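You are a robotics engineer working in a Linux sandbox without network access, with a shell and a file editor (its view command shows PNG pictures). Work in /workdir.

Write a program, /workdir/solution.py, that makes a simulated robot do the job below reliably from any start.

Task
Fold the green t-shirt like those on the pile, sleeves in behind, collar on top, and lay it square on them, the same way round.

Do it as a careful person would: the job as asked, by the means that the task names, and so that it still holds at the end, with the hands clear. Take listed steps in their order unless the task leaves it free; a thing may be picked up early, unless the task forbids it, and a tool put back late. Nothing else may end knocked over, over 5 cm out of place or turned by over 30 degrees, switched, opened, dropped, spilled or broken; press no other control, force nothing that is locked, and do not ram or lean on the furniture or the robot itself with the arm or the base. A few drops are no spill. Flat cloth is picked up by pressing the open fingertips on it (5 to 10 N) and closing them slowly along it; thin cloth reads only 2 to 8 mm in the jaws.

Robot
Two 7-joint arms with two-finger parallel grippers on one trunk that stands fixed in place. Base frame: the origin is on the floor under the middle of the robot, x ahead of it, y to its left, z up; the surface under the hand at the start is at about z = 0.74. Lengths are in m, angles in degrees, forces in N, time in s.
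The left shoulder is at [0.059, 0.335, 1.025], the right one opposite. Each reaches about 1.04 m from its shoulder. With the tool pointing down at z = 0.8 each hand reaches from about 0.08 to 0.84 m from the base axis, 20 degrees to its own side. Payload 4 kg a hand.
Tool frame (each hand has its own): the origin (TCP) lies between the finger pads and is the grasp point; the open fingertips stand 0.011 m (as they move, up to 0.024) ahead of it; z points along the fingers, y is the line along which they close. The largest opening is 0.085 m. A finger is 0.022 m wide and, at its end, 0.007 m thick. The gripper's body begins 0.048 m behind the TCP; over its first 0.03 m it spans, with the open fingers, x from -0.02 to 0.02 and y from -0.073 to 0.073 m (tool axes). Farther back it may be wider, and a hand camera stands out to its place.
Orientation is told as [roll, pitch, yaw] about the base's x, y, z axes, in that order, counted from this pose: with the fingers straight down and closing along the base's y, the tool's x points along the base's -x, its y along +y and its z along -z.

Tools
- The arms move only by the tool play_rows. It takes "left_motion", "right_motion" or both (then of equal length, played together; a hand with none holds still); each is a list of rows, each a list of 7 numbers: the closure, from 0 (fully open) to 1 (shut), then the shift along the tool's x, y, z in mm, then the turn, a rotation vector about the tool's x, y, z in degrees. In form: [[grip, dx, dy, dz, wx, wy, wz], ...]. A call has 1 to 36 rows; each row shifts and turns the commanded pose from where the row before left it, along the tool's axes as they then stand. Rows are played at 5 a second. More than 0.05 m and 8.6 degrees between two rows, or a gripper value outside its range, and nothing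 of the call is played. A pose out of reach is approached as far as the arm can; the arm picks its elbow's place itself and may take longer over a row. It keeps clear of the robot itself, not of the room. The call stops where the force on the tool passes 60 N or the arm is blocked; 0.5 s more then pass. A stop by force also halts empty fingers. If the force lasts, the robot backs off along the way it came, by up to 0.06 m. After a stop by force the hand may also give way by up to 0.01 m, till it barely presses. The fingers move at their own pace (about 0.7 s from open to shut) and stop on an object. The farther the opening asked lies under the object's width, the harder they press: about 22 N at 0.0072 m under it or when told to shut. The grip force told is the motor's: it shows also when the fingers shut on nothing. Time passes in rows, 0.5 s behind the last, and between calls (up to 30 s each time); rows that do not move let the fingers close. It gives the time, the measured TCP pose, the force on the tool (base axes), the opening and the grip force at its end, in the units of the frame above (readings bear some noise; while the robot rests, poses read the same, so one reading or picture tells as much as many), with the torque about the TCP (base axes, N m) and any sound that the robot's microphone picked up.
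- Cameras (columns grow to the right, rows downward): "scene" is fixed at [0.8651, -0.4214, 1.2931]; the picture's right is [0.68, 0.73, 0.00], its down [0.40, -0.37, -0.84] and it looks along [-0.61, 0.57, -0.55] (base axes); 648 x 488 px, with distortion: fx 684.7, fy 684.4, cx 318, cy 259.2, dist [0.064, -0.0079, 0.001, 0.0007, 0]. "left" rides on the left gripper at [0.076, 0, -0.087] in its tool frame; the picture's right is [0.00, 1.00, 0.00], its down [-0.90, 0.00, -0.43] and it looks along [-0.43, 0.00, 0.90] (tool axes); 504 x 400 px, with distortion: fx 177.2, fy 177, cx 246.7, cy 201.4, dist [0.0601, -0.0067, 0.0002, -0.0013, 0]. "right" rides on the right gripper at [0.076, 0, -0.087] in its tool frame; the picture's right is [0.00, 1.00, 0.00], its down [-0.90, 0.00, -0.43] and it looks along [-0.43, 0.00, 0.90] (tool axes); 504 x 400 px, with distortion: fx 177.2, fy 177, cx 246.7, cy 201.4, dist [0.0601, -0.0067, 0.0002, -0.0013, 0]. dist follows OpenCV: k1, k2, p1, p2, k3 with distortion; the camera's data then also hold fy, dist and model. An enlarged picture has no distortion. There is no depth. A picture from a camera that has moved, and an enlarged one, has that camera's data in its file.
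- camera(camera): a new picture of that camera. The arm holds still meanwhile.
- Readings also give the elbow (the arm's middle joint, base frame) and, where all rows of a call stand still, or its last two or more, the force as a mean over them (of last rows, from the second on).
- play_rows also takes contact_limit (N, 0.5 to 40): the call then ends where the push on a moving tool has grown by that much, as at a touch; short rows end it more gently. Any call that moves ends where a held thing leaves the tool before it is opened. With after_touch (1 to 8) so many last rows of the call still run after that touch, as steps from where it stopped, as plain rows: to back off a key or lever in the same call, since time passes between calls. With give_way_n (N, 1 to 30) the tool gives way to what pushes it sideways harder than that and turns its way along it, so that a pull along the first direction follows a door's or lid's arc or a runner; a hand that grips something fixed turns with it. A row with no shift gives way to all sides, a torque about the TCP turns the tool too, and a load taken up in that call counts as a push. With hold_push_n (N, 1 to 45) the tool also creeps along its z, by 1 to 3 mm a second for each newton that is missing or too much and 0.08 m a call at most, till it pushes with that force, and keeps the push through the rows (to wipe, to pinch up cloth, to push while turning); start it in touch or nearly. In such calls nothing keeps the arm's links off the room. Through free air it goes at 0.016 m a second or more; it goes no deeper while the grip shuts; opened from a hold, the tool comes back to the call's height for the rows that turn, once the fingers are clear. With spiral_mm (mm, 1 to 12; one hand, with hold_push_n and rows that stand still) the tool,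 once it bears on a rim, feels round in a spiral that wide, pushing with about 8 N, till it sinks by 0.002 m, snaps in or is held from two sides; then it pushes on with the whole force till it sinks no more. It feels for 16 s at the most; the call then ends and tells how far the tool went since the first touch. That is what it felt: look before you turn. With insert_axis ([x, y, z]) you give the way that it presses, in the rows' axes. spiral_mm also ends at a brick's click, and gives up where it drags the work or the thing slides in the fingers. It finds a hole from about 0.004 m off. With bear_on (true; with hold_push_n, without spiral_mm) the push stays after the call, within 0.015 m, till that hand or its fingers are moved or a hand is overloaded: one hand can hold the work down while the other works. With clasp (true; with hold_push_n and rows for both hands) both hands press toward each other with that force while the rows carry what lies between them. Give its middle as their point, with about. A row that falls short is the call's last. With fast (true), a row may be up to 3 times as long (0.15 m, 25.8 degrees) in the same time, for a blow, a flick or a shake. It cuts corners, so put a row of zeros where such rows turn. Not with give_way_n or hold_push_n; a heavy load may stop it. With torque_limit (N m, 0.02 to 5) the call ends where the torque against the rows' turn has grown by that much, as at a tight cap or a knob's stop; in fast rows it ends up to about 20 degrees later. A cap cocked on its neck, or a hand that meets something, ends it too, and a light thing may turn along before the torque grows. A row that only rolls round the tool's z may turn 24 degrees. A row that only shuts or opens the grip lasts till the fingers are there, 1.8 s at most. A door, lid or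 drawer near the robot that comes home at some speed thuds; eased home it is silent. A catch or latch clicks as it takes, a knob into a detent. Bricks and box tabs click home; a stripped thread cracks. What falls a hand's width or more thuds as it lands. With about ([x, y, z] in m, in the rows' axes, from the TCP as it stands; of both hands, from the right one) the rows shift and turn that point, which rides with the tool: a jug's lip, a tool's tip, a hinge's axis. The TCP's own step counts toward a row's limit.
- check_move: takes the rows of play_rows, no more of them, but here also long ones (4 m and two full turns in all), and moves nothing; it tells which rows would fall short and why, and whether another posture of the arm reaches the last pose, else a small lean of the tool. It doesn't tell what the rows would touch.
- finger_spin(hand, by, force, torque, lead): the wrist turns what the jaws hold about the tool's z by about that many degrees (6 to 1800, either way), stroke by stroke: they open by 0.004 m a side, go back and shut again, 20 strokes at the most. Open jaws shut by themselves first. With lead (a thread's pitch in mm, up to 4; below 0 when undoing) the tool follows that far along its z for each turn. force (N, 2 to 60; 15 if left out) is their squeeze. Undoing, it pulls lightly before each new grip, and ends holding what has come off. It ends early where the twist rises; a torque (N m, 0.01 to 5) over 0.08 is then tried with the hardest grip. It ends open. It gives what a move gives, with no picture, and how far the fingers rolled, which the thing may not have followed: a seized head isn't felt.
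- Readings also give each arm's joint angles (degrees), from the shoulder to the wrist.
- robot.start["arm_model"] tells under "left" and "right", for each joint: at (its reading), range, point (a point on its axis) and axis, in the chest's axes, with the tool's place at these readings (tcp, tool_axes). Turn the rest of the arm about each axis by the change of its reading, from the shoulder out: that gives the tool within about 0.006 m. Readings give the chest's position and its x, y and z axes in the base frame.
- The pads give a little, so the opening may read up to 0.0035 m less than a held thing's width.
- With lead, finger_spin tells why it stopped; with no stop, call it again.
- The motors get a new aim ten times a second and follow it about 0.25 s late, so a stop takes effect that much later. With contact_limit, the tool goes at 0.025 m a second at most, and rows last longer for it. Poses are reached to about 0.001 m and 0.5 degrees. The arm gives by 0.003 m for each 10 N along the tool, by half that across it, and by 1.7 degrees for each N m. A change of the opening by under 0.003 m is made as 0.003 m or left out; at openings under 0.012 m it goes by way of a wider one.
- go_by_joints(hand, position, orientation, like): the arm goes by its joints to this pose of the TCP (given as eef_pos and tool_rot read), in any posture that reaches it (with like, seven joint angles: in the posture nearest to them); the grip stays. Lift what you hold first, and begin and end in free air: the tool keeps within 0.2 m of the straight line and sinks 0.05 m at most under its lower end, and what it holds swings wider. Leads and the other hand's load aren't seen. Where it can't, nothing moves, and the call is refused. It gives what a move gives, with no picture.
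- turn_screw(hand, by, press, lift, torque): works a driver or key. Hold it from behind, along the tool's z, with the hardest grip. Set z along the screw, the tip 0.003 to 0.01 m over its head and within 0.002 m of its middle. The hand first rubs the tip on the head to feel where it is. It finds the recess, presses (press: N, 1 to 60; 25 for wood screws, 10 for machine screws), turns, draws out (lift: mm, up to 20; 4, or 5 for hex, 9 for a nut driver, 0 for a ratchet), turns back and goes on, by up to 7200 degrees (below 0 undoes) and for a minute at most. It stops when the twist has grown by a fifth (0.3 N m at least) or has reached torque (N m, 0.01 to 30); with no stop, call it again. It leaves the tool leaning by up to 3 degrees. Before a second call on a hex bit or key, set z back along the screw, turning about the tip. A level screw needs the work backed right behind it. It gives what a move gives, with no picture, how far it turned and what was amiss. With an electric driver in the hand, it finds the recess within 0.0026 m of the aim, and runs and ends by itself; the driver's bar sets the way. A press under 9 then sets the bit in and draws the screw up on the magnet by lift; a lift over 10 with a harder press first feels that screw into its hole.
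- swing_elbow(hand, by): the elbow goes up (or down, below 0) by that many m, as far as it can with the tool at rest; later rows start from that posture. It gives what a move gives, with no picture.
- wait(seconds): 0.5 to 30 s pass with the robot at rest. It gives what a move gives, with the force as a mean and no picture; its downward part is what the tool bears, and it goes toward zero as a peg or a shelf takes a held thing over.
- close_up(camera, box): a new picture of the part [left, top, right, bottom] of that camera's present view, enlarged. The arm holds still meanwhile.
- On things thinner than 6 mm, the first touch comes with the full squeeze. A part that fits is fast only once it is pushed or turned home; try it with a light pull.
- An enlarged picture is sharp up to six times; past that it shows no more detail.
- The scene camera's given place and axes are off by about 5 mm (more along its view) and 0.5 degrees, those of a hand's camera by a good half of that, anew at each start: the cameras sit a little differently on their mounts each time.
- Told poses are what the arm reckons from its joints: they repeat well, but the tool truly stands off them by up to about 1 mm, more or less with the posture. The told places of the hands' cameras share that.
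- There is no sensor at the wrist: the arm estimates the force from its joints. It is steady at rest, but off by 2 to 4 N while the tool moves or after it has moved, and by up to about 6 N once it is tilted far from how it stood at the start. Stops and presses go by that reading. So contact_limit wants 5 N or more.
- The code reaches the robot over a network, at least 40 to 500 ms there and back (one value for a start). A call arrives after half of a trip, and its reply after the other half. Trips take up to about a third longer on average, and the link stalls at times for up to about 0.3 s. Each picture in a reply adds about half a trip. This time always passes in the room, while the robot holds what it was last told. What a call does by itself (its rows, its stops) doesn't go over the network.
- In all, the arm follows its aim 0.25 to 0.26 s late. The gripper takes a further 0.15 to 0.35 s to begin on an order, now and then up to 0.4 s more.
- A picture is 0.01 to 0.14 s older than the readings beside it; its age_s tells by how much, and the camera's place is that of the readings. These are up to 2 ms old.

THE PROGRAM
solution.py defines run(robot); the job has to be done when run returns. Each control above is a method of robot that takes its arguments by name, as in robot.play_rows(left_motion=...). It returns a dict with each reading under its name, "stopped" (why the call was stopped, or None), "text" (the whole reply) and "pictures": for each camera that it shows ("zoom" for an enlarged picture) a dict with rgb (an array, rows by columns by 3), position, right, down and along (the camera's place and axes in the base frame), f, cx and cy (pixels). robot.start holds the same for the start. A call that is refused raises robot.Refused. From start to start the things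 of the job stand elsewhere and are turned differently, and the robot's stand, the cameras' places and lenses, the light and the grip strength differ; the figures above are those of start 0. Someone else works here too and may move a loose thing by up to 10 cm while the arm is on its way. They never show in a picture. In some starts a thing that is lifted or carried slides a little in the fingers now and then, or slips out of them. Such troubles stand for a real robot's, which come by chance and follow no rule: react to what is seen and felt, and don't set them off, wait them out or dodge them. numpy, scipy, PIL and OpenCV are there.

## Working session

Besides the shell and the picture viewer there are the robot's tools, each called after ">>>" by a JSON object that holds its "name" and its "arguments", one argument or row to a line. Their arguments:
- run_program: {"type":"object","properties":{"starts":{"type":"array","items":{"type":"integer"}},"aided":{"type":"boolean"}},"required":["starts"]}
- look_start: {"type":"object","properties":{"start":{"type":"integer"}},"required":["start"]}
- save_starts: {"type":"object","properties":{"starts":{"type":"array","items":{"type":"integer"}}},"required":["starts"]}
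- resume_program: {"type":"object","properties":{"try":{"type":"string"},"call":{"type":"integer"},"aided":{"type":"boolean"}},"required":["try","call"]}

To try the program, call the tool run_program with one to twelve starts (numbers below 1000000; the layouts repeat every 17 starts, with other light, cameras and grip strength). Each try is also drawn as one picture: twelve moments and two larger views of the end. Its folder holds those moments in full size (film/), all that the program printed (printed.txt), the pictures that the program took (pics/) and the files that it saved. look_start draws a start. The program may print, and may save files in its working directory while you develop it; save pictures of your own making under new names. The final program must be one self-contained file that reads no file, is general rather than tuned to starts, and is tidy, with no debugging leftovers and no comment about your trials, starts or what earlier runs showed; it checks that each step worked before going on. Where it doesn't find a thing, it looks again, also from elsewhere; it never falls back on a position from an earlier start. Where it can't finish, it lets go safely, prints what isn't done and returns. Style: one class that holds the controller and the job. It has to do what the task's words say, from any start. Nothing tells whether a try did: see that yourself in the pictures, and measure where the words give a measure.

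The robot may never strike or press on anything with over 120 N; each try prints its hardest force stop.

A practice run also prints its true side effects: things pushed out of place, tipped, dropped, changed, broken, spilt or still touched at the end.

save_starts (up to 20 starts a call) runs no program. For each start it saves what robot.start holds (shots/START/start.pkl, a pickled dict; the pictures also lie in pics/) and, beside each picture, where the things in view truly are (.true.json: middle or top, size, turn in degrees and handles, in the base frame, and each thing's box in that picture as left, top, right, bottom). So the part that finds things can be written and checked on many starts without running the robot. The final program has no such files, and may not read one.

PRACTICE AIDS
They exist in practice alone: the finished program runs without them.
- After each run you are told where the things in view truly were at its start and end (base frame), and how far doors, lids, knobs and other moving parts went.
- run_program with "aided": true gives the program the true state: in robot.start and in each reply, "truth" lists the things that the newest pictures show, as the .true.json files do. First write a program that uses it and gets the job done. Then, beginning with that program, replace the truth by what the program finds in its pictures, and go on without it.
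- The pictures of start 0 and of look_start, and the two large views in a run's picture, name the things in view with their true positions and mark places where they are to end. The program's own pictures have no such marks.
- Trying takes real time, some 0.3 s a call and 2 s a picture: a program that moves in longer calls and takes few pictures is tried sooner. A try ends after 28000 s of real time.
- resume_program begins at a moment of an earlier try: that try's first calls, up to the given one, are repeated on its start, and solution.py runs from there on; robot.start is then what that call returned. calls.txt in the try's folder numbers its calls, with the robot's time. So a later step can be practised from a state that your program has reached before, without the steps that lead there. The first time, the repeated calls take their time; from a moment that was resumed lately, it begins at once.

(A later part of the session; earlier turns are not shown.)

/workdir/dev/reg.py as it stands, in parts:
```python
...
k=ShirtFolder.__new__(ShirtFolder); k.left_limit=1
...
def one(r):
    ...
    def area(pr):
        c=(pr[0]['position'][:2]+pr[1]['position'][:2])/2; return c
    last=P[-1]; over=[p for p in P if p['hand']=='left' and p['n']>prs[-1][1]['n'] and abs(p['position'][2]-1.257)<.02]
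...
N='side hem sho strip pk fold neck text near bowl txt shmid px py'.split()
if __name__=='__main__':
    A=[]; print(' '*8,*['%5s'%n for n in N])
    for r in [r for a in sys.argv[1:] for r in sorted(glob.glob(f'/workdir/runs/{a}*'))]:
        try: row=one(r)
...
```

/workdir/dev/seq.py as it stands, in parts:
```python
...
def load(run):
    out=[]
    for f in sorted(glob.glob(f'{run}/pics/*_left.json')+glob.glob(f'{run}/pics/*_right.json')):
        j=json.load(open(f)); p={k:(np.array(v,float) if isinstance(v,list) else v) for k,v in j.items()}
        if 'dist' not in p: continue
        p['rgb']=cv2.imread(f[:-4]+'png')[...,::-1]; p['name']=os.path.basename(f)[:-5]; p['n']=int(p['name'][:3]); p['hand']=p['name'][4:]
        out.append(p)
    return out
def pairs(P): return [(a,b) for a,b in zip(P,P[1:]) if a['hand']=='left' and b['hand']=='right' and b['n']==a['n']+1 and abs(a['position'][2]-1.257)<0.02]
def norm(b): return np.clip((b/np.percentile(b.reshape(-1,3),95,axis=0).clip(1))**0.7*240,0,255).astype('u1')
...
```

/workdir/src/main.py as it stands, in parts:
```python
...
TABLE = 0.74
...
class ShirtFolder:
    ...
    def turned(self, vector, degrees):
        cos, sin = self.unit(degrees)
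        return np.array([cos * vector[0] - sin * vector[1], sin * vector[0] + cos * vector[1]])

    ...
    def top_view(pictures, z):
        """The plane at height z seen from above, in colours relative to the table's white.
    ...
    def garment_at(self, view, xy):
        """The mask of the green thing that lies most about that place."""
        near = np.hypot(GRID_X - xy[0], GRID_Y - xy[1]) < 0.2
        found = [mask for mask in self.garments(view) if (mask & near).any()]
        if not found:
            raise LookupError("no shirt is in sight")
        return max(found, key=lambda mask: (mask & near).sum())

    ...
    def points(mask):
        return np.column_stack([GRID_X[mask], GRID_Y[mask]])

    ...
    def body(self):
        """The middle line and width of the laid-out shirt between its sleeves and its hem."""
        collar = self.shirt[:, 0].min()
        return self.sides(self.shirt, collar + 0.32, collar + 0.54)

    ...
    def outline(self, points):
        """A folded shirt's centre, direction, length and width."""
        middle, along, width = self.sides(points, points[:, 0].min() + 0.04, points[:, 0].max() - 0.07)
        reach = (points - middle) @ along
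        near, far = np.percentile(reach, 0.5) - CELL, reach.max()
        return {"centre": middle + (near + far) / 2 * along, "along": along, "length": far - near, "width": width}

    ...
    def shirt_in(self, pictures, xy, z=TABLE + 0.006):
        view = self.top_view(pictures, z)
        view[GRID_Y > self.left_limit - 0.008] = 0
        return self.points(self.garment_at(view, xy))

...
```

View /workdir/pics/o.png

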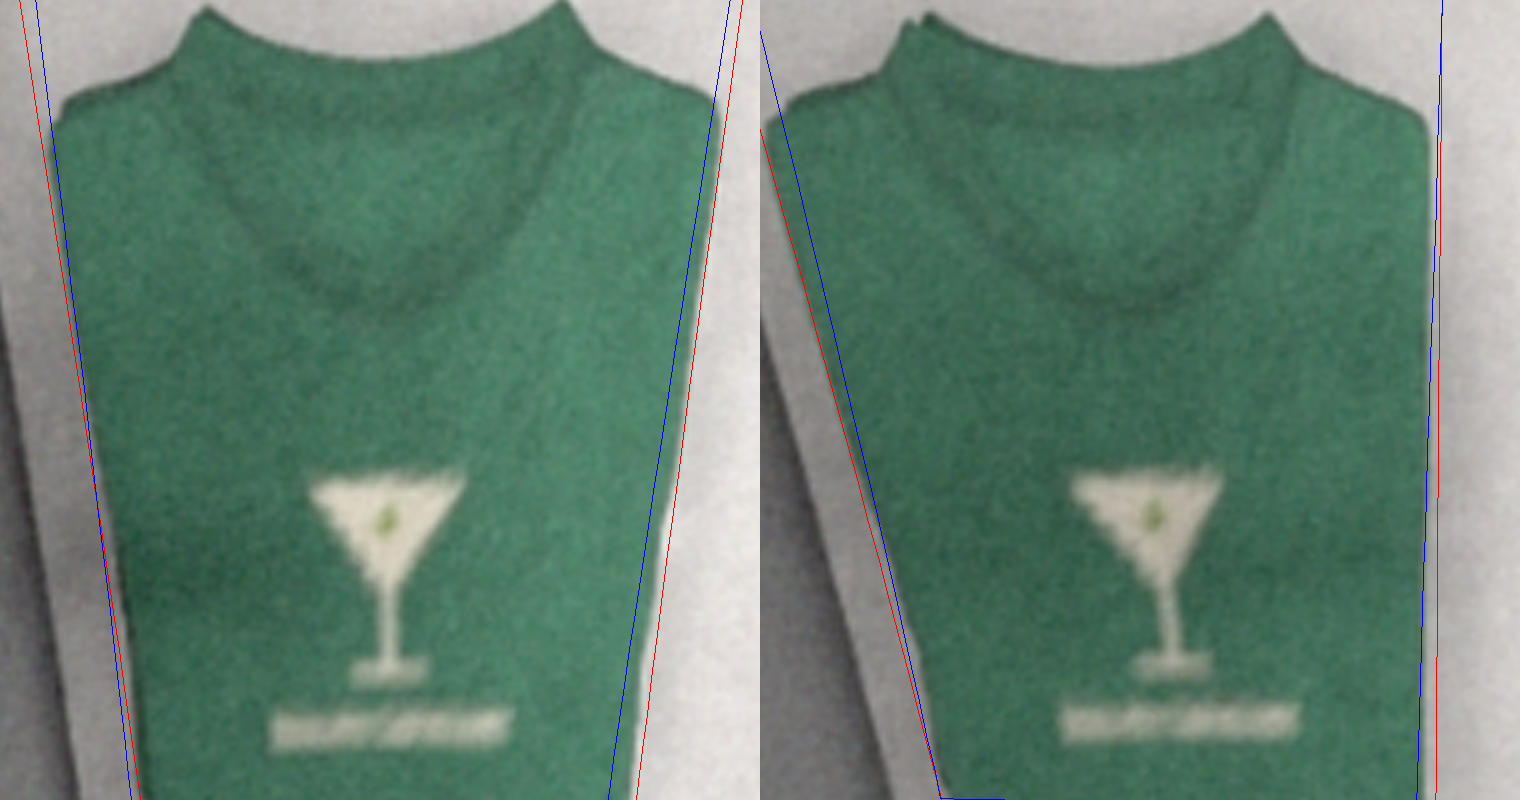

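```bash
cd /workdir; cat > dev/wid.py <<'E'
"""wid.py RUN..: widths through the stages, from the plain pictures"""
from reg import *
import pickle
def widths(p,m,al,us,from_far=False):
    u=(p-m)@al; v=(p-m)@k.turned(al,90); u=u-u.min()
    return np.array([[v[np.abs(u-x)<.012].max(),v[np.abs(u-x)<.012].min()] for x in us])*1000
def one(r):
    P=load(r); prs=pairs(P); area=lambda pr:(pr[0]['position'][:2]+pr[1]['position'][:2])/2
    last=P[-1]; over=[p for p in P if p['hand']=='left' and p['n']>prs[-1][1]['n'] and abs(p['position'][2]-1.257)<.02]
    if len(over)<5: return
    bare=over[-3]; pc0=bare['position'][:2]+(-0.031,0)
    pm=k.points(k.garment_at(k.top_view([bare],.774),pc0)); pile=k.outline(pm); pc,pa=pile['centre'],pile['along']; k.left_limit=pm[:,1].min()
    c=area(prs[-1]); same=[p for p in prs if np.linalg.norm(area(p)-c)<.003 and p[0]['n']>45]
    sp=k.shirt=k.shirt_in(list(same[-3]),c); m,al,w=k.body(); ac=k.turned(al,90); reach=[((sp-m)@(s*ac)).max()*1000 for s in (1,-1)]
    st=k.shirt_in(list(same[-1]),c); S=widths(st,m,al,(.08,.14,.2,.28,.35,.45,.56))
    p=k.shirt_in([over[0]],c-(.1,0),TABLE+.015); o=k.outline(p); K=widths(p,o['centre'],o['along'],(.08,.14,.2,.3))
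    f=k.points(k.garment_at(k.top_view([last],.792),pc)); F=widths(f,pc,pa,(.03,.1,.17,.24,.3)); v=(f-pc)@k.turned(pa,90)*1000; u=(f-pc)@pa*1000
    d=dict(pw=pile['width']*1000,pmax=np.ptp((pm-pc)@k.turned(pa,90))*1000,plen=np.ptp((pm-pc)@pa)*1000,bw=w*1000,rl=reach[0],rr=reach[1],L=v.max(),R=-v.min(),W=np.ptp(v),len=np.ptp(u),pl=o['length']*1000,px=pc[0]*10,py=pc[1]*10,far=u.max(),near=-u.min())
    for n,A in (('s',S),('k',K),('f',F)):
        for i,(a,b) in enumerate(A): d['%s%d'%(n,i)]=a-b; d['%sl%d'%(n,i)]=a; d['%sr%d'%(n,i)]=-b
    return d
if __name__=='__main__':
    D={}
    for r in [r for a in sys.argv[1:] for r in sorted(glob.glob(f'/workdir/runs/{a}*'))]:
        try: d=one(r)
        except Exception as e: print(r,repr(e)); continue
        if d: D[r.split('/')[-1].replace('start','')]=d
    pickle.dump(D,open('/tmp/wid.pkl','wb')); keys='pw rl rr s0 s1 s2 s3 s4 s5 s6 k0 k1 k2 k3 f4 f3 f2 f1 f0 L R W pl len far near'.split()
    print(' '*7,*['%4s'%x for x in keys])
    if len(D)<=12:
        for n,d in D.items(): print(n,*['%4d'%d[x] for x in keys])
    for a in sys.argv[1:]:
        print('mean',a[:3][1:],*['%4d'%np.mean([d[x] for n,d in D.items() if n.startswith(a[:3])]) for x in keys])
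    print('sd     ',*['%4d'%np.std([d[x] for d in D.values()]).round() for x in keys])
E
cd dev; python3 wid.py 049 052 053 063; python3 - <<'E'
import pickle,numpy as np
D=pickle.load(open('/tmp/wid.pkl','rb')); d={k:np.array([v[k] for v in D.values()]) for k in next(iter(D.values()))}
def fit(y,xs):
    X=np.column_stack([eval(x,dict(d)) for x in xs]+[np.ones(len(D))]); Y=eval(y,dict(d))
    c=np.linalg.lstsq(X,Y,rcond=None)[0]; H=X@np.linalg.pinv(X); r=(Y-X@c)/(1-np.diag(H))
    print(y,'~',xs,c.round(2),'sd %.1f -> loo %.1f'%(Y.std(),r.std()))
for y in ('W','f3','f4','f0','len'):
    print(y,'corr',{k:round(float(np.corrcoef(d[y],d[k])[0,1]),2) for k in 'pw bw rl rr s0 s1 s2 s3 s4 s5 s6 k0 k1 k2 k3 f0 pl px py'.split()})
fit('W',['k3']); fit('W',['k3','k0']); fit('W',['s4','s0']); fit('W',['s4','rl+rr']); fit('f0',['k3']); fit('k3',['s4']); fit('len',['pl'])
E
```

```text
/workdir/runs/052_start172 IndexError('list index out of range')
          pw   rl   rr   s0   s1   s2   s3   s4   s5   s6   k0   k1   k2   k3   f4   f3   f2   f1   f0    L    R    W   pl  len  far near
mean 49  272  302  313  255  259  257  255  254  251  241  252  256  256  262  282  287  282  269  261  142  147  289  332  365  180  185
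mean 52  272  298  318  251  254  253  252  252  248  237  251  252  255  263  285  289  283  271  264  143  148  291  333  368  183  185
mean 53  272  299  309  247  250  249  249  248  246  237  244  247  250  259  280  286  277  265  257  142  145  288  331  367  177  189
mean 63  272  300  313  247  251  251  251  251  247  238  244  250  253  261  282  291  282  269  260  148  145  293  334  366  181  185
sd         2   13   20    6    7    7    7    8    7    8    7    6    7    8   10   10    8    6    6    6    7   10    6    8    7    7
W corr {'pw': 0.21, 'bw': -0.26, 'rl': -0.19, 'rr': -0.16, 's0': 0.09, 's1': 0.21, 's2': 0.31, 's3': 0.3, 's4': 0.24, 's5': 0.16, 's6': 0.06, 'k0': 0.38, 'k1': 0.52, 'k2': 0.67, 'k3': 0.45, 'f0': 0.42, 'pl': 0.34, 'px': -0.02, 'py': 0.14}
f3 corr {'pw': 0.19, 'bw': -0.27, 'rl': -0.19, 'rr': -0.17, 's0': 0.1, 's1': 0.2, 's2': 0.28, 's3': 0.29, 's4': 0.23, 's5': 0.16, 's6': 0.02, 'k0': 0.4, 'k1': 0.5, 'k2': 0.65, 'k3': 0.44, 'f0': 0.43, 'pl': 0.37, 'px': 0.03, 'py': 0.18}
f4 corr {'pw': 0.28, 'bw': -0.16, 'rl': -0.06, 'rr': -0.09, 's0': 0.25, 's1': 0.26, 's2': 0.3, 's3': 0.23, 's4': 0.15, 's5': 0.06, 's6': -0.09, 'k0': 0.51, 'k1': 0.54, 'k2': 0.58, 'k3': 0.37, 'f0': 0.38, 'pl': 0.43, 'px': -0.08, 'py': 0.23}
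f0 corr {'pw': 0.31, 'bw': -0.09, 'rl': -0.06, 'rr': -0.35, 's0': 0.04, 's1': 0.2, 's2': 0.36, 's3': 0.53, 's4': 0.6, 's5': 0.56, 's6': 0.23, 'k0': 0.24, 'k1': 0.43, 'k2': 0.69, 'k3': 0.81, 'f0': 1.0, 'pl': 0.06, 'px': 0.27, 'py': -0.04}
len corr {'pw': 0.25, 'bw': 0.05, 'rl': 0.14, 'rr': 0.05, 's0': 0.0, 's1': -0.12, 's2': -0.11, 's3': -0.12, 's4': -0.23, 's5': -0.2, 's6': -0.1, 'k0': 0.15, 'k1': -0.03, 'k2': -0.02, 'k3': 0.01, 'f0': 0.01, 'pl': 0.72, 'px': -0.2, 'py': 0.21}
W ~ ['k3'] [  0.52 154.42] sd 9.5 -> loo 9.1
W ~ ['k3', 'k0'] [ 0.46  0.44 61.36] sd 9.5 -> loo 8.6
W ~ ['s4', 's0'] [ 3.0000e-01 -1.0000e-02  2.1829e+02] sd 9.5 -> loo 9.9
W ~ ['s4', 'rl+rr'] [ 2.6000e-01 -6.0000e-02  2.6182e+02] sd 9.5 -> loo 9.8
f0 ~ ['k3'] [  0.61 101.73] sd 6.1 -> loo 3.8
k3 ~ ['s4'] [  0.63 104.33] sd 8.2 -> loo 7.0
len ~ ['pl'] [1.07 9.1 ] sd 8.4 -> loo 6.1
```

```bash
cd /workdir; wc -l src/main.py; cat src/main.py
```

```text
818 src/main.py
"""Fold a t-shirt with two arms and lay it square on the pile.

The shirt is hung from its hem corners and turned half round in two quarter turns, spread out
face down, folded at both sides and at the hem, and turned over on to the pile by its last fold.
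"""
from contextlib import suppress

import cv2
import numpy as np
from scipy.spatial.transform import Rotation

HANDS = ("left", "right")
SIDE = {"left": 1.0, "right": -1.0}
SHOULDER = {hand: np.array([0.059, 0.335 * SIDE[hand], 1.025]) for hand in HANDS}
UPPER_ARM, FOREARM, WRIST_TO_TIP, TCP_TO_TIP = 0.421, 0.314, 0.334, 0.024
TOOL_DOWN = np.diag([-1.0, 1.0, -1.0])
FULL_OPENING = 0.085

TABLE = 0.74
LOOK_HEIGHT, LOOK_ASIDE, CAMERA_OUT = 1.146, 0.2, 0.076
TURN_X = 0.61
CELL = 0.002
GRID_X, GRID_Y = np.meshgrid(np.arange(0.1, 1.1, CELL), np.arange(-0.7, 0.8, CELL), indexing="ij")

SHIRT_LENGTH, HEM_SPAN, SLEEVE_SPAN = 0.645, 0.455, 0.58
CARRY_SPAN = 0.19  # between the hands on the folded shirt
DEEPER_HOLD = 0.022  # the left hand holds the hem this much farther in while the shirt is spread
SPRING_BACK = {"left": 0.011, "right": 0.013}  # a side fold widens by this when the shirt is turned over
FOUR_LAYERS = 0.0048  # the least opening of fingers that hold both faces of the hem fold
TOLERANCE = 0.025


class ShirtFolder:
    """A pose is [x, y, z, yaw, lean_x, lean_y, grip]: the place of the shut fingertips, the turn
    about the vertical, the way and the degrees that the tool points off the vertical, the closure.
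    A look that finds nothing raises LookupError, a step that goes wrong RuntimeError."""

    def __init__(self, robot):
        self.robot = robot
        self.state = robot.start
        self.aim = {hand: self.measured(hand) for hand in HANDS}
        self.camera_error = {hand: np.zeros(2) for hand in HANDS}
        self.shirt = self.pile = None
        self.wall = self.left_limit = self.right_limit = None
        self.collar_x = self.middle = None

    # ------------------------------------------------------------------ geometry

    @staticmethod
    def unit(degrees):
        return np.array([np.cos(np.radians(degrees)), np.sin(np.radians(degrees))])

    @staticmethod
    def bearing(vector):
        return np.degrees(np.arctan2(vector[1], vector[0]))

    @staticmethod
    def wrapped(degrees, period=360):
        return (degrees + period / 2) % period - period / 2

    @staticmethod
    def axes(pose):
        lean = Rotation.from_rotvec([pose[5], -pose[4], 0.0], degrees=True)
        return (lean * Rotation.from_euler("z", pose[3], degrees=True)).as_matrix() @ TOOL_DOWN

    def slant(self, axes, yaw_near):
        """The yaw and lean of a pose with these tool axes."""
        along = axes[:, 2]
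        lean = np.degrees(np.arccos(np.clip(-along[2], -1, 1))) * self.unit(self.bearing(along))
        upright = Rotation.from_rotvec([-lean[1], lean[0], 0.0], degrees=True).as_matrix() @ axes
        return np.array([yaw_near + self.wrapped(self.bearing(-upright[:, 0]) - yaw_near), *lean])

    def turned(self, vector, degrees):
        cos, sin = self.unit(degrees)
        return np.array([cos * vector[0] - sin * vector[1], sin * vector[0] + cos * vector[1]])

    # ------------------------------------------------------------------ arms

    def tool(self, hand):
        turn = Rotation.from_euler("xyz", self.state[hand + "_tool_rot"], degrees=True)
        return np.array(self.state[hand + "_eef_pos"], float), turn.as_matrix() @ TOOL_DOWN

    def measured(self, hand):
        tcp, axes = self.tool(hand)
        yaw = self.bearing(tcp - SHOULDER[hand]) + SIDE[hand] * (180 - self.state[hand + "_joint angles"][6])
        opening = self.state[hand + "_grip_width"]
        return np.array([*(tcp + TCP_TO_TIP * axes[:, 2]), *self.slant(axes, yaw),
                         1.0 if opening < 0.02 else self.closure(opening)])

    @staticmethod
    def closure(opening):
        return max(0.0, 1 - opening / FULL_OPENING)

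    def pose(self, hand, xy, z, yaw=None, lean=(0, 0), grip=None):
        now = self.aim[hand]
        return np.array([xy[0], xy[1], z, now[3] if yaw is None else yaw, *lean, now[6] if grip is None else grip])

    def within_reach(self, hand, pose, toward=None):
        """The pose with its lean changed as far as the arm needs to get there."""
        way = self.unit(self.bearing(pose[:3] - SHOULDER[hand]) if toward is None else toward)
        extra = np.arange(-30, 90.0, 0.5)
        leans = pose[4:6] + extra[:, None] * way
        tilt = np.radians(np.linalg.norm(leans, axis=1, keepdims=True)) + 1e-9
        along = np.hstack([np.radians(leans) / tilt * np.sin(tilt), -np.cos(tilt)])
        wrist = pose[:3] - WRIST_TO_TIP * along - SHOULDER[hand]
        span = np.linalg.norm(wrist, axis=1)
        bend = np.arccos(np.clip((FOREARM ** 2 + span ** 2 - UPPER_ARM ** 2) / (2 * FOREARM * span), -1, 1))
        ahead = np.sign(wrist[:, :2] @ (pose[:2] - SHOULDER[hand][:2])) * np.linalg.norm(wrist[:, :2], axis=1)
        level, rise = wrist[:, :2] / ahead[:, None], np.arctan2(wrist[:, 2], ahead) - bend
        forearm = np.column_stack([level * np.cos(rise)[:, None], np.sin(rise)])
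        wrist_angle = np.degrees(np.arccos(np.clip((forearm * along).sum(axis=1), -1, 1)))
        miss = np.abs(span - np.clip(span, 0.28, 0.718)) + np.maximum(wrist_angle - 100, 0) / 200
        return np.array([*pose[:4], *leans[np.argmin(miss + 1e-5 * np.abs(extra))], pose[6]])

    def track(self, start, goal, step, least):
        """Evenly spaced poses from start to goal, as few as the limits of a row allow."""
        shares = np.linspace(0, 1, 25)
        dense = {hand: np.array([self.within_reach(hand, start[hand] + share * (goal[hand] - start[hand]))
                                 for share in shares]) for hand in goal}
        effort = np.full(len(shares) - 1, 1e-6)
        for poses in dense.values():
            change = np.diff(poses, axis=0)
            effort = np.maximum(effort, np.linalg.norm(change[:, :3], axis=1) / step)
            effort = np.maximum(effort, np.linalg.norm(change[:, 3:6], axis=1) / 8.0)
        spent = np.r_[0, np.cumsum(effort)]
        marks = np.linspace(0, spent[-1], max(least, int(np.ceil(spent[-1]))) + 1)[1:]
        return [{hand: np.array([np.interp(mark, spent, column) for column in dense[hand].T]) for hand in goal}
                for mark in marks]

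    def rows(self, hand, poses):
        tcp, axes = self.tool(hand)
        rows = []
        for pose in poses:
            wanted = self.axes(pose)
            shift = axes.T @ (pose[:3] - TCP_TO_TIP * wanted[:, 2] - tcp)
            turn = Rotation.from_matrix(axes.T @ wanted).as_rotvec(degrees=True)
            shift *= 0.0495 / max(np.linalg.norm(shift), 0.0495)
            turn *= 8.5 / max(np.linalg.norm(turn), 8.5)
            rows.append([float(np.clip(pose[6], 0, 1)), *(1000 * shift).tolist(), *turn.tolist()])
            tcp, axes = tcp + axes @ shift, axes @ Rotation.from_rotvec(turn, degrees=True).as_matrix()
        return rows

    def move(self, *ways, **options):
        """Go through the ways. Each holds a pose per hand, and maybe 'step' (m a row) or 'rows'."""
        hands = [hand for hand in HANDS if any(hand in way for way in ways)]
        goal = {hand: self.aim[hand] for hand in hands}
        path = []
        for way in ways:
            start, goal = goal, {hand: way.get(hand, goal[hand]) for hand in hands}
            path += self.track(start, goal, way.get("step", 0.045), way.get("rows", 1))
        for first in range(0, len(path), 36):
            part = path[first:first + 36]
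            motions = {hand + "_motion": self.rows(hand, [poses[hand] for poses in part]) for hand in hands}
            self.state = self.robot.play_rows(**motions, **options)
            short = max(np.linalg.norm(self.measured(hand)[:3] - part[-1][hand][:3]) for hand in hands)
            if options or self.state["stopped"] or short > 0.02:
                for hand in hands:
                    self.aim[hand] = np.r_[self.measured(hand)[:6], part[-1][hand][6]]
                if not options:
                    raise RuntimeError(self.state["stopped"] or "an arm fell short of its way")
                return
        self.aim.update(goal)

    def joints(self, hand, pose, swing):
        """The joint angles for a pose, with the elbow swung outward from its highest place by that angle."""
        mirror = np.diag([1.0, SIDE[hand], 1.0])
        tool = mirror @ self.axes(pose) @ mirror
        wrist = mirror @ (pose[:3] - SHOULDER[hand]) - WRIST_TO_TIP * tool[:, 2]
        span = np.linalg.norm(wrist)
        lift = np.arccos(np.clip((UPPER_ARM ** 2 + span ** 2 - FOREARM ** 2) / (2 * UPPER_ARM * span), -1, 1))
        hinge = np.cross([0, 0, 1], wrist)
        hinge = Rotation.from_rotvec(-swing * wrist / span, degrees=True).apply(hinge / np.linalg.norm(hinge))
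        upper = Rotation.from_rotvec(-lift * hinge).apply(wrist / span)
        shoulder = Rotation.from_matrix(np.column_stack([np.cross(hinge, upper), hinge, upper]))
        elbow = np.degrees(np.arccos(np.clip(upper @ (wrist - UPPER_ARM * upper) / FOREARM, -1, 1)))
        hand_turn = (shoulder * Rotation.from_euler("y", elbow, degrees=True)).inv() * Rotation.from_matrix(tool)
        first, last = (turn.as_euler("ZYZ", degrees=True) for turn in (shoulder, hand_turn))
        return np.r_[-first[0], first[1:], elbow, last[:2], self.wrapped(last[2] + 180)]

    def set_elbow(self, hand, swing=5):
        """Rows let the posture drift; this puts it right while the hand stays in free air."""
        pose = self.within_reach(hand, self.aim[hand])
        like = self.joints(hand, pose, swing)
        if np.abs(like - self.state[hand + "_joint angles"]).max() > 20:
            axes = self.axes(pose)
            with suppress(self.robot.Refused):
                self.state = self.robot.go_by_joints(
                    hand=hand, position=(pose[:3] - TCP_TO_TIP * axes[:, 2]).tolist(), like=like.tolist(),
                    orientation=Rotation.from_matrix(axes @ TOOL_DOWN).as_euler("xyz", degrees=True).tolist())

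    def shifted(self, hands, by=(0, 0, 0), grip=None, **pace):
        """A way that takes the hands on by the same shift."""
        way = {hand: self.aim[hand] + np.r_[by, 0, 0, 0, 0] for hand in hands}
        if grip is not None:
            for pose in way.values():
                pose[6] = grip
        return {**way, **pace}

    def pair(self, centre, z, turn, span, yaws, **pace):
        """A way with the hands a span apart, their line turned from the left-right one."""
        half = self.unit(90 + turn) * span / 2
        return {**{hand: self.pose(hand, np.add(centre, SIDE[hand] * half), z, yaws[hand] + turn) for hand in HANDS},
                **pace}

    # ------------------------------------------------------------------ handling cloth

    def grasp(self, hand, xy, closing, opening, lean=0.0, yaw=None, toward=None, dip=0.0):
        """The pose with both open fingertips on the table round xy, closing along that bearing.
        The finger at that bearing stands lower than the other by the dip."""
        outward = self.bearing(xy - SHOULDER[hand][:2]) if toward is None else toward
        toward = outward + self.wrapped(closing + 90 - outward, 180)
        camera_up = toward + 180 * SIDE[hand]
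        yaw = camera_up if yaw is None else yaw + self.wrapped(camera_up - yaw, 180)
        lean = lean * self.unit(toward) - np.degrees(np.arcsin(dip / opening)) * self.unit(closing)
        pose = self.pose(hand, xy, TABLE, yaw, lean, self.closure(opening))
        pose = self.within_reach(hand, pose, toward)
        tilt = np.radians(np.linalg.norm(pose[4:6]))
        pose[:3] += 0.010 * np.r_[np.sin(tilt) * self.unit(toward), np.sin(tilt)]
        return pose

    @staticmethod
    def above(grasps, height, **pace):
        return {**{hand: pose + [0, 0, height, 0, 0, 0, 0] for hand, pose in grasps.items()}, **pace}

    def holds(self, hand):
        return self.aim[hand][6] > 0.99 and self.state[hand + "_grip_width"] > 0.001

    def check_hold(self, hands=HANDS):
        for hand in hands:
            if not self.holds(hand):
                raise RuntimeError(f"the {hand} hand holds no cloth")

    def pinch(self, grasps, inward, sweeps=None, clearance=0.006, push=7):
        """Press the open fingertips on the cloth and close them, shifting each hand by its sweep.
        A hand that comes up empty tries again a little farther inward."""
        for _ in range(4):
            self.move(self.above(grasps, 0.05), self.above(grasps, clearance, step=0.025))
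            shut = self.shifted(grasps, grip=1.0, rows=3)
            for hand in grasps if sweeps else ():
                shut[hand][:2] += sweeps[hand]
            self.move(self.shifted(grasps, rows=3), shut, hold_push_n=push)
            grasps = {hand: pose + np.r_[0.011 * inward[hand], np.zeros(5)]
                      for hand, pose in grasps.items() if not self.holds(hand)}
            if not grasps:
                return
            self.move(self.shifted(grasps, (0, 0, 0.03)))
        self.check_hold(grasps)

    def let_go(self, hands=HANDS, opening=0.035, onward=(0, 0), away=(0, 0, 0.057)):
        """Open the fingers, brush the cloth that stood between them onward, lift them out and take them away."""
        grip, out = self.closure(opening), np.r_[onward, 0.023]
        self.move(self.shifted(hands, grip=grip), self.shifted(hands, (*onward, 0.004), grip, step=0.015),
                  self.shifted(hands, out, grip, step=0.02), self.shifted(hands, out + away, grip, step=0.02))

    def turn_flap(self, marks, outward, ends, rise, arch, slanted=False):
        """Carry the pinched flap over the fold line, which passes through each hand's mark, while
        each hand turns to its end's yaw and lean. It comes down steeply, or else slanted.
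        If the cloth slips from one hand, the other still finishes."""
        ways = []
        for share in np.linspace(0, 1, 11)[1:]:
            done = (1 - np.cos(np.pi * share)) / 2
            way = {"step": 0.035}
            for hand, mark in marks.items():
                pose = self.aim[hand]
                radius = (pose[:2] - mark) @ outward
                lift = rise * share + arch * radius * np.sin(np.pi * (done if slanted else share))
                way[hand] = pose + np.r_[-2 * radius * done * outward, lift, done * (ends[hand] - pose[3:6]), 0]
            ways.append(way)
        for _ in marks:
            holding = [hand for hand in marks if self.holds(hand)]
            try:
                self.move(*ways)
                break
            except RuntimeError:
                if all(map(self.holds, holding)):
                    raise
                left = [sum(np.linalg.norm(way[hand][:3] - self.aim[hand][:3]) for hand in marks) for way in ways]
                ways = ways[int(np.argmin(left)):]

    def withdraw(self):
< truncated lines 283-571 >
....look_at_shirt()
        if abs(self.body()[2] - HEM_SPAN) > 0.07 or abs(np.ptp(self.shirt[:, 0]) - SHIRT_LENGTH) > 0.1:
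            raise RuntimeError("the shirt does not lie spread out")

    def smooth_sleeves(self):
        """Where a shoulder falls short because its sleeve lies in pleats, stroke that sleeve outward."""
        for _ in range(2):
            middle, along, _ = self.body()
            starts, ends = {}, {}
            for hand in HANDS:
                outward = self.turned(along, 90 * SIDE[hand])
                neck = middle - self.edge_at(self.shirt, middle, -along, -0.11 * SIDE[hand]) * along
                if ((self.shirt - neck) @ (outward - along)).max() < 0.18:
                    start = self.sleeve_tip(outward, along) - 0.013 * outward + 0.004 * along
                    for places, xy in ((starts, start), (ends, neck + 0.3 * outward + 0.105 * along)):
                        xy[1] = np.clip(xy[1], self.right_limit + 0.02, self.left_limit - 0.03)
                        places[hand] = self.pose(hand, xy, TABLE, 60 * SIDE[hand], grip=1.0)
            if not starts:
                return
            self.move(self.above(starts, 0.15), self.above(starts, 0.04), self.above(starts, 0.009, step=0.02))
            self.move(self.shifted(starts, rows=4), self.above(ends, 0.009, step=0.008), hold_push_n=6)
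            self.move(self.shifted(starts, (0, 0, 0.15)))
            self.look_at_shirt()

    # ------------------------------------------------------------------ folding

    def aside(self, far):
        """A way that parts the hands above the shirt, with the hand `far` over its hem end."""
        places = {hand: (0.7, 0.2, 0.95) if hand == far else (0.42, 0.15, 0.9) for hand in HANDS}
        return {hand: self.pose(hand, (x, self.middle[1] + y * SIDE[hand]), z) for hand, (x, y, z) in places.items()}

    def fold_flap(self, far, hands, middle, along):
        """Fold the side of the hand `far` in: that hand takes the hem corner, the other the sleeve."""
        near, side = HANDS[far == "left"], SIDE[far]
        outward, askew = self.turned(along, 90 * side), 50 * side
        corner = (self.corner(self.shirt, outward + along) - middle) @ outward
        hem = middle + (self.edge_at(self.shirt, middle, along, side * (corner - 0.022)) - 0.022) * along
        hem += (self.edge_at(self.shirt, hem - 0.008 * along, outward) - 0.023) * outward
        tip = self.sleeve_tip(outward, along)
        limit = self.left_limit - 0.055 if far == "left" else self.right_limit + 0.042
        reach = (tip - middle) @ outward
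        sleeve = middle + (reach - max(0.026, side * (tip[1] - limit))) * outward
        sleeve -= (self.edge_at(self.shirt, sleeve, -along) - 0.032) * along

        held, openings = {far: hem, near: sleeve}, {far: 0.036, near: 0.042}
        closing = {far: self.bearing(outward), near: self.bearing(outward) + askew}
        leans = {far: np.interp(side * sleeve[1], (0.12, 0.42), (35, 45)),
                 near: np.interp(side * sleeve[1], (0.12, 0.42), (20, 50))}
        sweeps = {hand: -openings[hand] / 2 * self.unit(closing[hand]) for hand in hands}
        grasps = {hand: self.grasp(hand, held[hand] - sweeps[hand], closing[hand], openings[hand], leans[hand])
                  for hand in hands}
        waiting = {**self.aside(far), **self.above(grasps, 0.1)}
        if near in hands:
            waiting[near][:2] -= 0.28 * outward
            waiting[near][4:6] *= 0.3
        self.move(waiting)
        self.set_elbow(far, 60)
        self.set_elbow(near, 35)
        self.move(self.above(grasps, 0.06))
        self.pinch(grasps, {hand: -outward for hand in hands}, sweeps, push=9)

        allowance = {far: -0.02, near: np.interp(reach, (0.3, 0.35), (0.018, 0.03)) - SPRING_BACK[far]}
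        marks = {hand: middle + (self.pile["width"] / 2 + allowance[hand]) * outward for hand in hands}
        ends = {far: self.aim[far][3:6], near: np.r_[self.aim[near][3] - 2 * askew, 0.3 * self.aim[near][4:6]]}
        self.turn_flap(marks, outward, ends, 0.012, 0.65)
        if far in hands:
            self.let_go([far], FULL_OPENING)
            self.move({far: self.aside(far)[far]})
        if near in hands:
            self.draw_in(far, middle, along)
            # This way the sleeve goes slack, so that a cuff caught on a fingertip drops off.
            self.let_go([near], FULL_OPENING, away=np.r_[0.07 * along + 0.03 * outward, 0.14])
            self.move({near: self.aside(far)[near] + [0, 0, 0.05, 0, 0, 0, 0]})

    def draw_in(self, far, middle, along):
        """The hand `far` looks at the fold, while the other draws the sleeve on till the shoulder is narrow enough."""
        near, side = HANDS[far == "left"], SIDE[far]
        outward = self.turned(along, 90 * side)
        collar = middle + ((self.shirt - middle) @ along).min() * along
        for _ in range(3):
            shirt = self.shirt_in(self.survey((self.collar_x + 0.3, self.middle[1]), [far]), middle)
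            edges = [self.edge_at(shirt, collar + down * along, outward) for down in (0.07, 0.11, 0.15, 0.19)]
            top, low = np.reshape(edges, (2, 2)).mean(axis=1) - (self.pile["width"] / 2 - SPRING_BACK[far])
            excess = max((top + low) / 2, top - 0.004)
            if excess < 0.003 or not self.holds(near):
                return
            pull = -np.clip(top + low + 0.004, 0, 0.035) * outward + np.clip(1.5 * (top - low), 0, 0.03) * along
            self.move(self.shifted([near], (*pull / 2, 0.015), rows=2), self.shifted([near], (*pull, 0), rows=2))

    def fold_side(self, far, middle, along):
        """Fold one side in to the pile's width, and again whatever part of it still lies out."""
        for attempt in range(4):
            out = (self.shirt - middle) @ self.turned(along, 90 * SIDE[far]) - self.pile["width"] / 2
            by_hem = self.shirt[:, 0] > self.shirt[:, 0].min() + SHIRT_LENGTH / 2
            hands = [hand for hand in HANDS if out[by_hem == (hand == far)].max() > 0.06]
            if not hands:
                return
            if attempt < 3:
                self.fold_flap(far, hands, middle, along)
                self.look_at_shirt()
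        raise RuntimeError(f"the {far} side does not stay folded in")

    def fold_sides(self):
        middle, along, _ = self.body()
        right = self.turned(along, -90)
        edge = self.edge_at(self.shirt, middle, right)
        self.fold_side("left", middle, along)
        self.fold_side("right", middle + (self.edge_at(self.shirt, middle, right) - edge) * right, along)
        if self.body()[2] < self.pile["width"] - 0.06:
            raise RuntimeError("a side was dragged too far in")

    def fold_edge(self, packet, centre, along):
        """How far the hem fold lies from the centre, and by how many degrees it is turned off square."""
        lanes = np.linspace(-0.1, 0.1, 11)
        slope, reach = np.polyfit(lanes, [self.edge_at(packet, centre, along, aside) for aside in lanes], 1)
        return reach, -np.degrees(slope)

    def square_fold(self, centre, along):
        """The right hand looks at the hem fold, while the left draws its side on till the fold is square."""
        for _ in range(3):
            packet = self.shirt_in(self.survey(centre + (0.08, 0.08), ["right"]), centre, TABLE + 0.015)
            askew = self.fold_edge(packet, centre, along)[1]
            if askew > -1 or not self.holds("left"):
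                return
            pull = max(0.005 * askew, -0.04) * along
            self.move(self.shifted(["left"], (*pull / 2, 0.015), rows=2), self.shifted(["left"], (*pull, 0), rows=2))

    def fold_hem(self):
        """Fold the hem of the narrow strip up toward the collar, to the pile's length."""
        strip = self.shirt
        middle, along, _ = self.sides(strip, strip[:, 0].min() + 0.08, strip[:, 0].max() - 0.06)
        inside = min(self.edge_at(strip, middle, along, aside) for aside in np.linspace(-0.08, 0.08, 9)) - 0.026
        inside = min(inside, self.wall - 0.051 - middle[0])
        grasps, sweeps = {}, {}
        for hand in HANDS:
            held = middle + inside * along + 0.07 * SIDE[hand] * self.turned(along, 90)
            depth = min(self.edge_at(strip, middle, along, 0.09 * SIDE[hand]) - inside, self.wall - 0.028 - held[0])
            for askew in range(15, 60, 5):
                closing = self.bearing(along) + askew * SIDE[hand]
                opening = min((depth + 0.012) / self.unit(askew)[0], 0.075)
                sweeps[hand] = -opening / 2 * self.unit(closing)
                grasps[hand] = self.grasp(hand, held - sweeps[hand], closing, opening,
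                                          toward=closing - 90 * SIDE[hand], dip=0.01)
                if np.linalg.norm(grasps[hand][4:6]) < 50:
                    break
        self.move(self.above(grasps, 0.12))
        self.pinch(grasps, {hand: -along for hand in HANDS}, sweeps, 0.012, push=9)
        mark = middle + (((strip - middle) @ along).min() + self.pile["length"] + 0.009) * along
        ends = {hand: np.array([80 * SIDE[hand], -8, -38 * SIDE[hand]]) for hand in HANDS}
        self.turn_flap({"left": mark + 0.008 * along, "right": mark}, along, ends, 0.018, 0.55, slanted=True)
        centre = mark - self.pile["length"] / 2 * along
        self.let_go(["right"], FULL_OPENING)
        self.square_fold(centre, along)
        self.let_go(["left"], FULL_OPENING)
        self.move({"right": self.pose("right", (0.45, centre[1] - 0.35), 1.05)})
        self.shirt = self.seek(lambda xy: self.shirt_in([self.picture_over(xy)], centre, TABLE + 0.015), centre)
        if abs(self.outline(self.shirt)["length"] - self.pile["length"]) > 0.07:
            raise RuntimeError("the hem does not stay folded up")

    # ------------------------------------------------------------------ stacking

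    def carrying(self, centre, z, turn, dip=0, **pace):
        """A way with both hands on the fold. They keep their roll against it, so that it stays
        straight, and pitch about it as far as the right arm needs to get there."""
        way = self.pair(centre, z, turn, CARRY_SPAN, {"left": 90, "right": -90}, **pace)
        for pitch in range(0, 90, 2):
            axes = {hand: Rotation.from_euler("ZY", (turn, dip - share * pitch), degrees=True).as_matrix()
                    @ self.axes([0, 0, 0, way[hand][3] - turn, 0, roll])
                    for hand, share, roll in (("left", 0.35, 0), ("right", 1, 38))}
            if np.linalg.norm(way["right"][:3] - WRIST_TO_TIP * axes["right"][:, 2] - SHOULDER["right"]) < 0.716:
                break
        for hand in HANDS:
            way[hand][3:6] = self.slant(axes[hand], way[hand][3])
        return way

    def lift_by_fold(self):
        """Pinch the hem fold from both faces and raise it till the shirt hangs free. Gives its hanging length."""
        packet = self.outline(self.shirt)
        centre, along = packet["centre"], packet["along"]
        reach, askew = self.fold_edge(self.shirt, centre, along)
        turn = self.bearing(along) + 0.7 * askew
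        along = self.unit(turn)
        for deeper in (0, 0.012):
            opening, held = 0.051 + deeper, centre + (reach - 0.036 - deeper) * along
            way = self.carrying(held + opening / 2 * along, TABLE + 0.005, turn, 8)
            grasps = {hand: np.r_[way[hand][:6], self.closure(opening)] for hand in HANDS}
            self.move({hand: grasps[hand] + [0, 0.08 * SIDE[hand], 0.15, 0, 0, 0, 0] for hand in HANDS})
            self.pinch(grasps, {hand: -along for hand in HANDS}, {hand: -opening / 2 * along for hand in HANDS}, 0.012)
            if deeper or min(self.state[hand + "_grip_width"] for hand in HANDS) > FOUR_LAYERS:
                break
            self.let_go(opening=opening, onward=opening / 2 * along)
        hang = packet["length"] / 2 + reach - 0.011 - 2 * deeper
        heights = ((0.085, TABLE + 0.2), (0.19, TABLE + hang), (0.19, self.pile["top"] + hang + 0.035))
        self.move(self.carrying(held, TABLE + 0.05, turn, step=0.015),
                  *[self.carrying(held - back * along, z, turn) for back, z in heights])
        self.check_hold()
        return hang

    def stack(self):
        """Lay the folded shirt on the pile, collar first, so that it turns face up."""
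        self.measure_pile()
        hang = self.lift_by_fold()
        turn, top = self.bearing(self.pile["along"]), self.pile["top"]
        centre, along, high = self.pile["centre"] + (0, 0.0035), self.unit(turn + 0.7), top + hang + 0.035
        end = centre - (hang / 2 - 0.013) * along
        beyond = end + (hang + 0.04) * along
        self.move(self.carrying(beyond - (0.15, 0.22), high, turn, step=0.03),
                  self.carrying(beyond - 0.02 * along, high, turn, step=0.025),
                  self.carrying(beyond, high, turn, rows=3))
        self.check_hold()
        self.move(*[self.carrying(end + (share * hang + 0.015) * along, top + share * hang + 0.018, turn, step=0.025)
                    for share in np.linspace(0.95, 0.1, 6)], self.carrying(end, top + 0.023, turn, step=0.015))
        self.let_go(onward=-0.035 * along)
        self.move({"left": self.pose("left", centre, 1.0), "right": self.pose("right", (0.45, -0.1), 1.0)})

    def check_stack(self):
        """The pile has to be higher now, and its edges where they were."""
        before = self.pile
        self.measure_pile()
        after = self.pile
        if after["top"] < before["top"] + 0.005:
            raise RuntimeError("the shirt is not on the pile")
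        shift = self.turned(after["centre"] - before["centre"], -self.bearing(before["along"]))
        growth = np.array([after[size] - before[size] for size in ("length", "width")])
        if (np.abs(shift) + growth / 2).max() > TOLERANCE:
            raise RuntimeError("the shirt stands out over the pile's edges")

    def work(self):
        steps = [("finding the shirt and the pile", self.find_things),
                 ("calibrating the cameras", self.calibrate_cameras),
                 ("turning the shirt", self.quarter_turn),
                 ("measuring the pile", self.measure_pile),
                 ("spreading the shirt face down", self.spread),
                 ("smoothing its sleeves", self.smooth_sleeves),
                 ("folding its sides in", self.fold_sides),
                 ("folding its hem up", self.fold_hem),
                 ("laying it on the pile", self.stack),
                 ("having it square on the pile", self.check_stack)]
        for number, (_, step) in enumerate(steps):
            try:
                step()
            except (LookupError, RuntimeError, ValueError, self.robot.Refused) as fault:
                self.withdraw()
                print(f"Stopped: {fault}. Not done: {', '.join(name for name, _ in steps[number:])}.")
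                return
        print("The shirt lies folded on the pile.")


def run(robot):
    ShirtFolder(robot).work()
```

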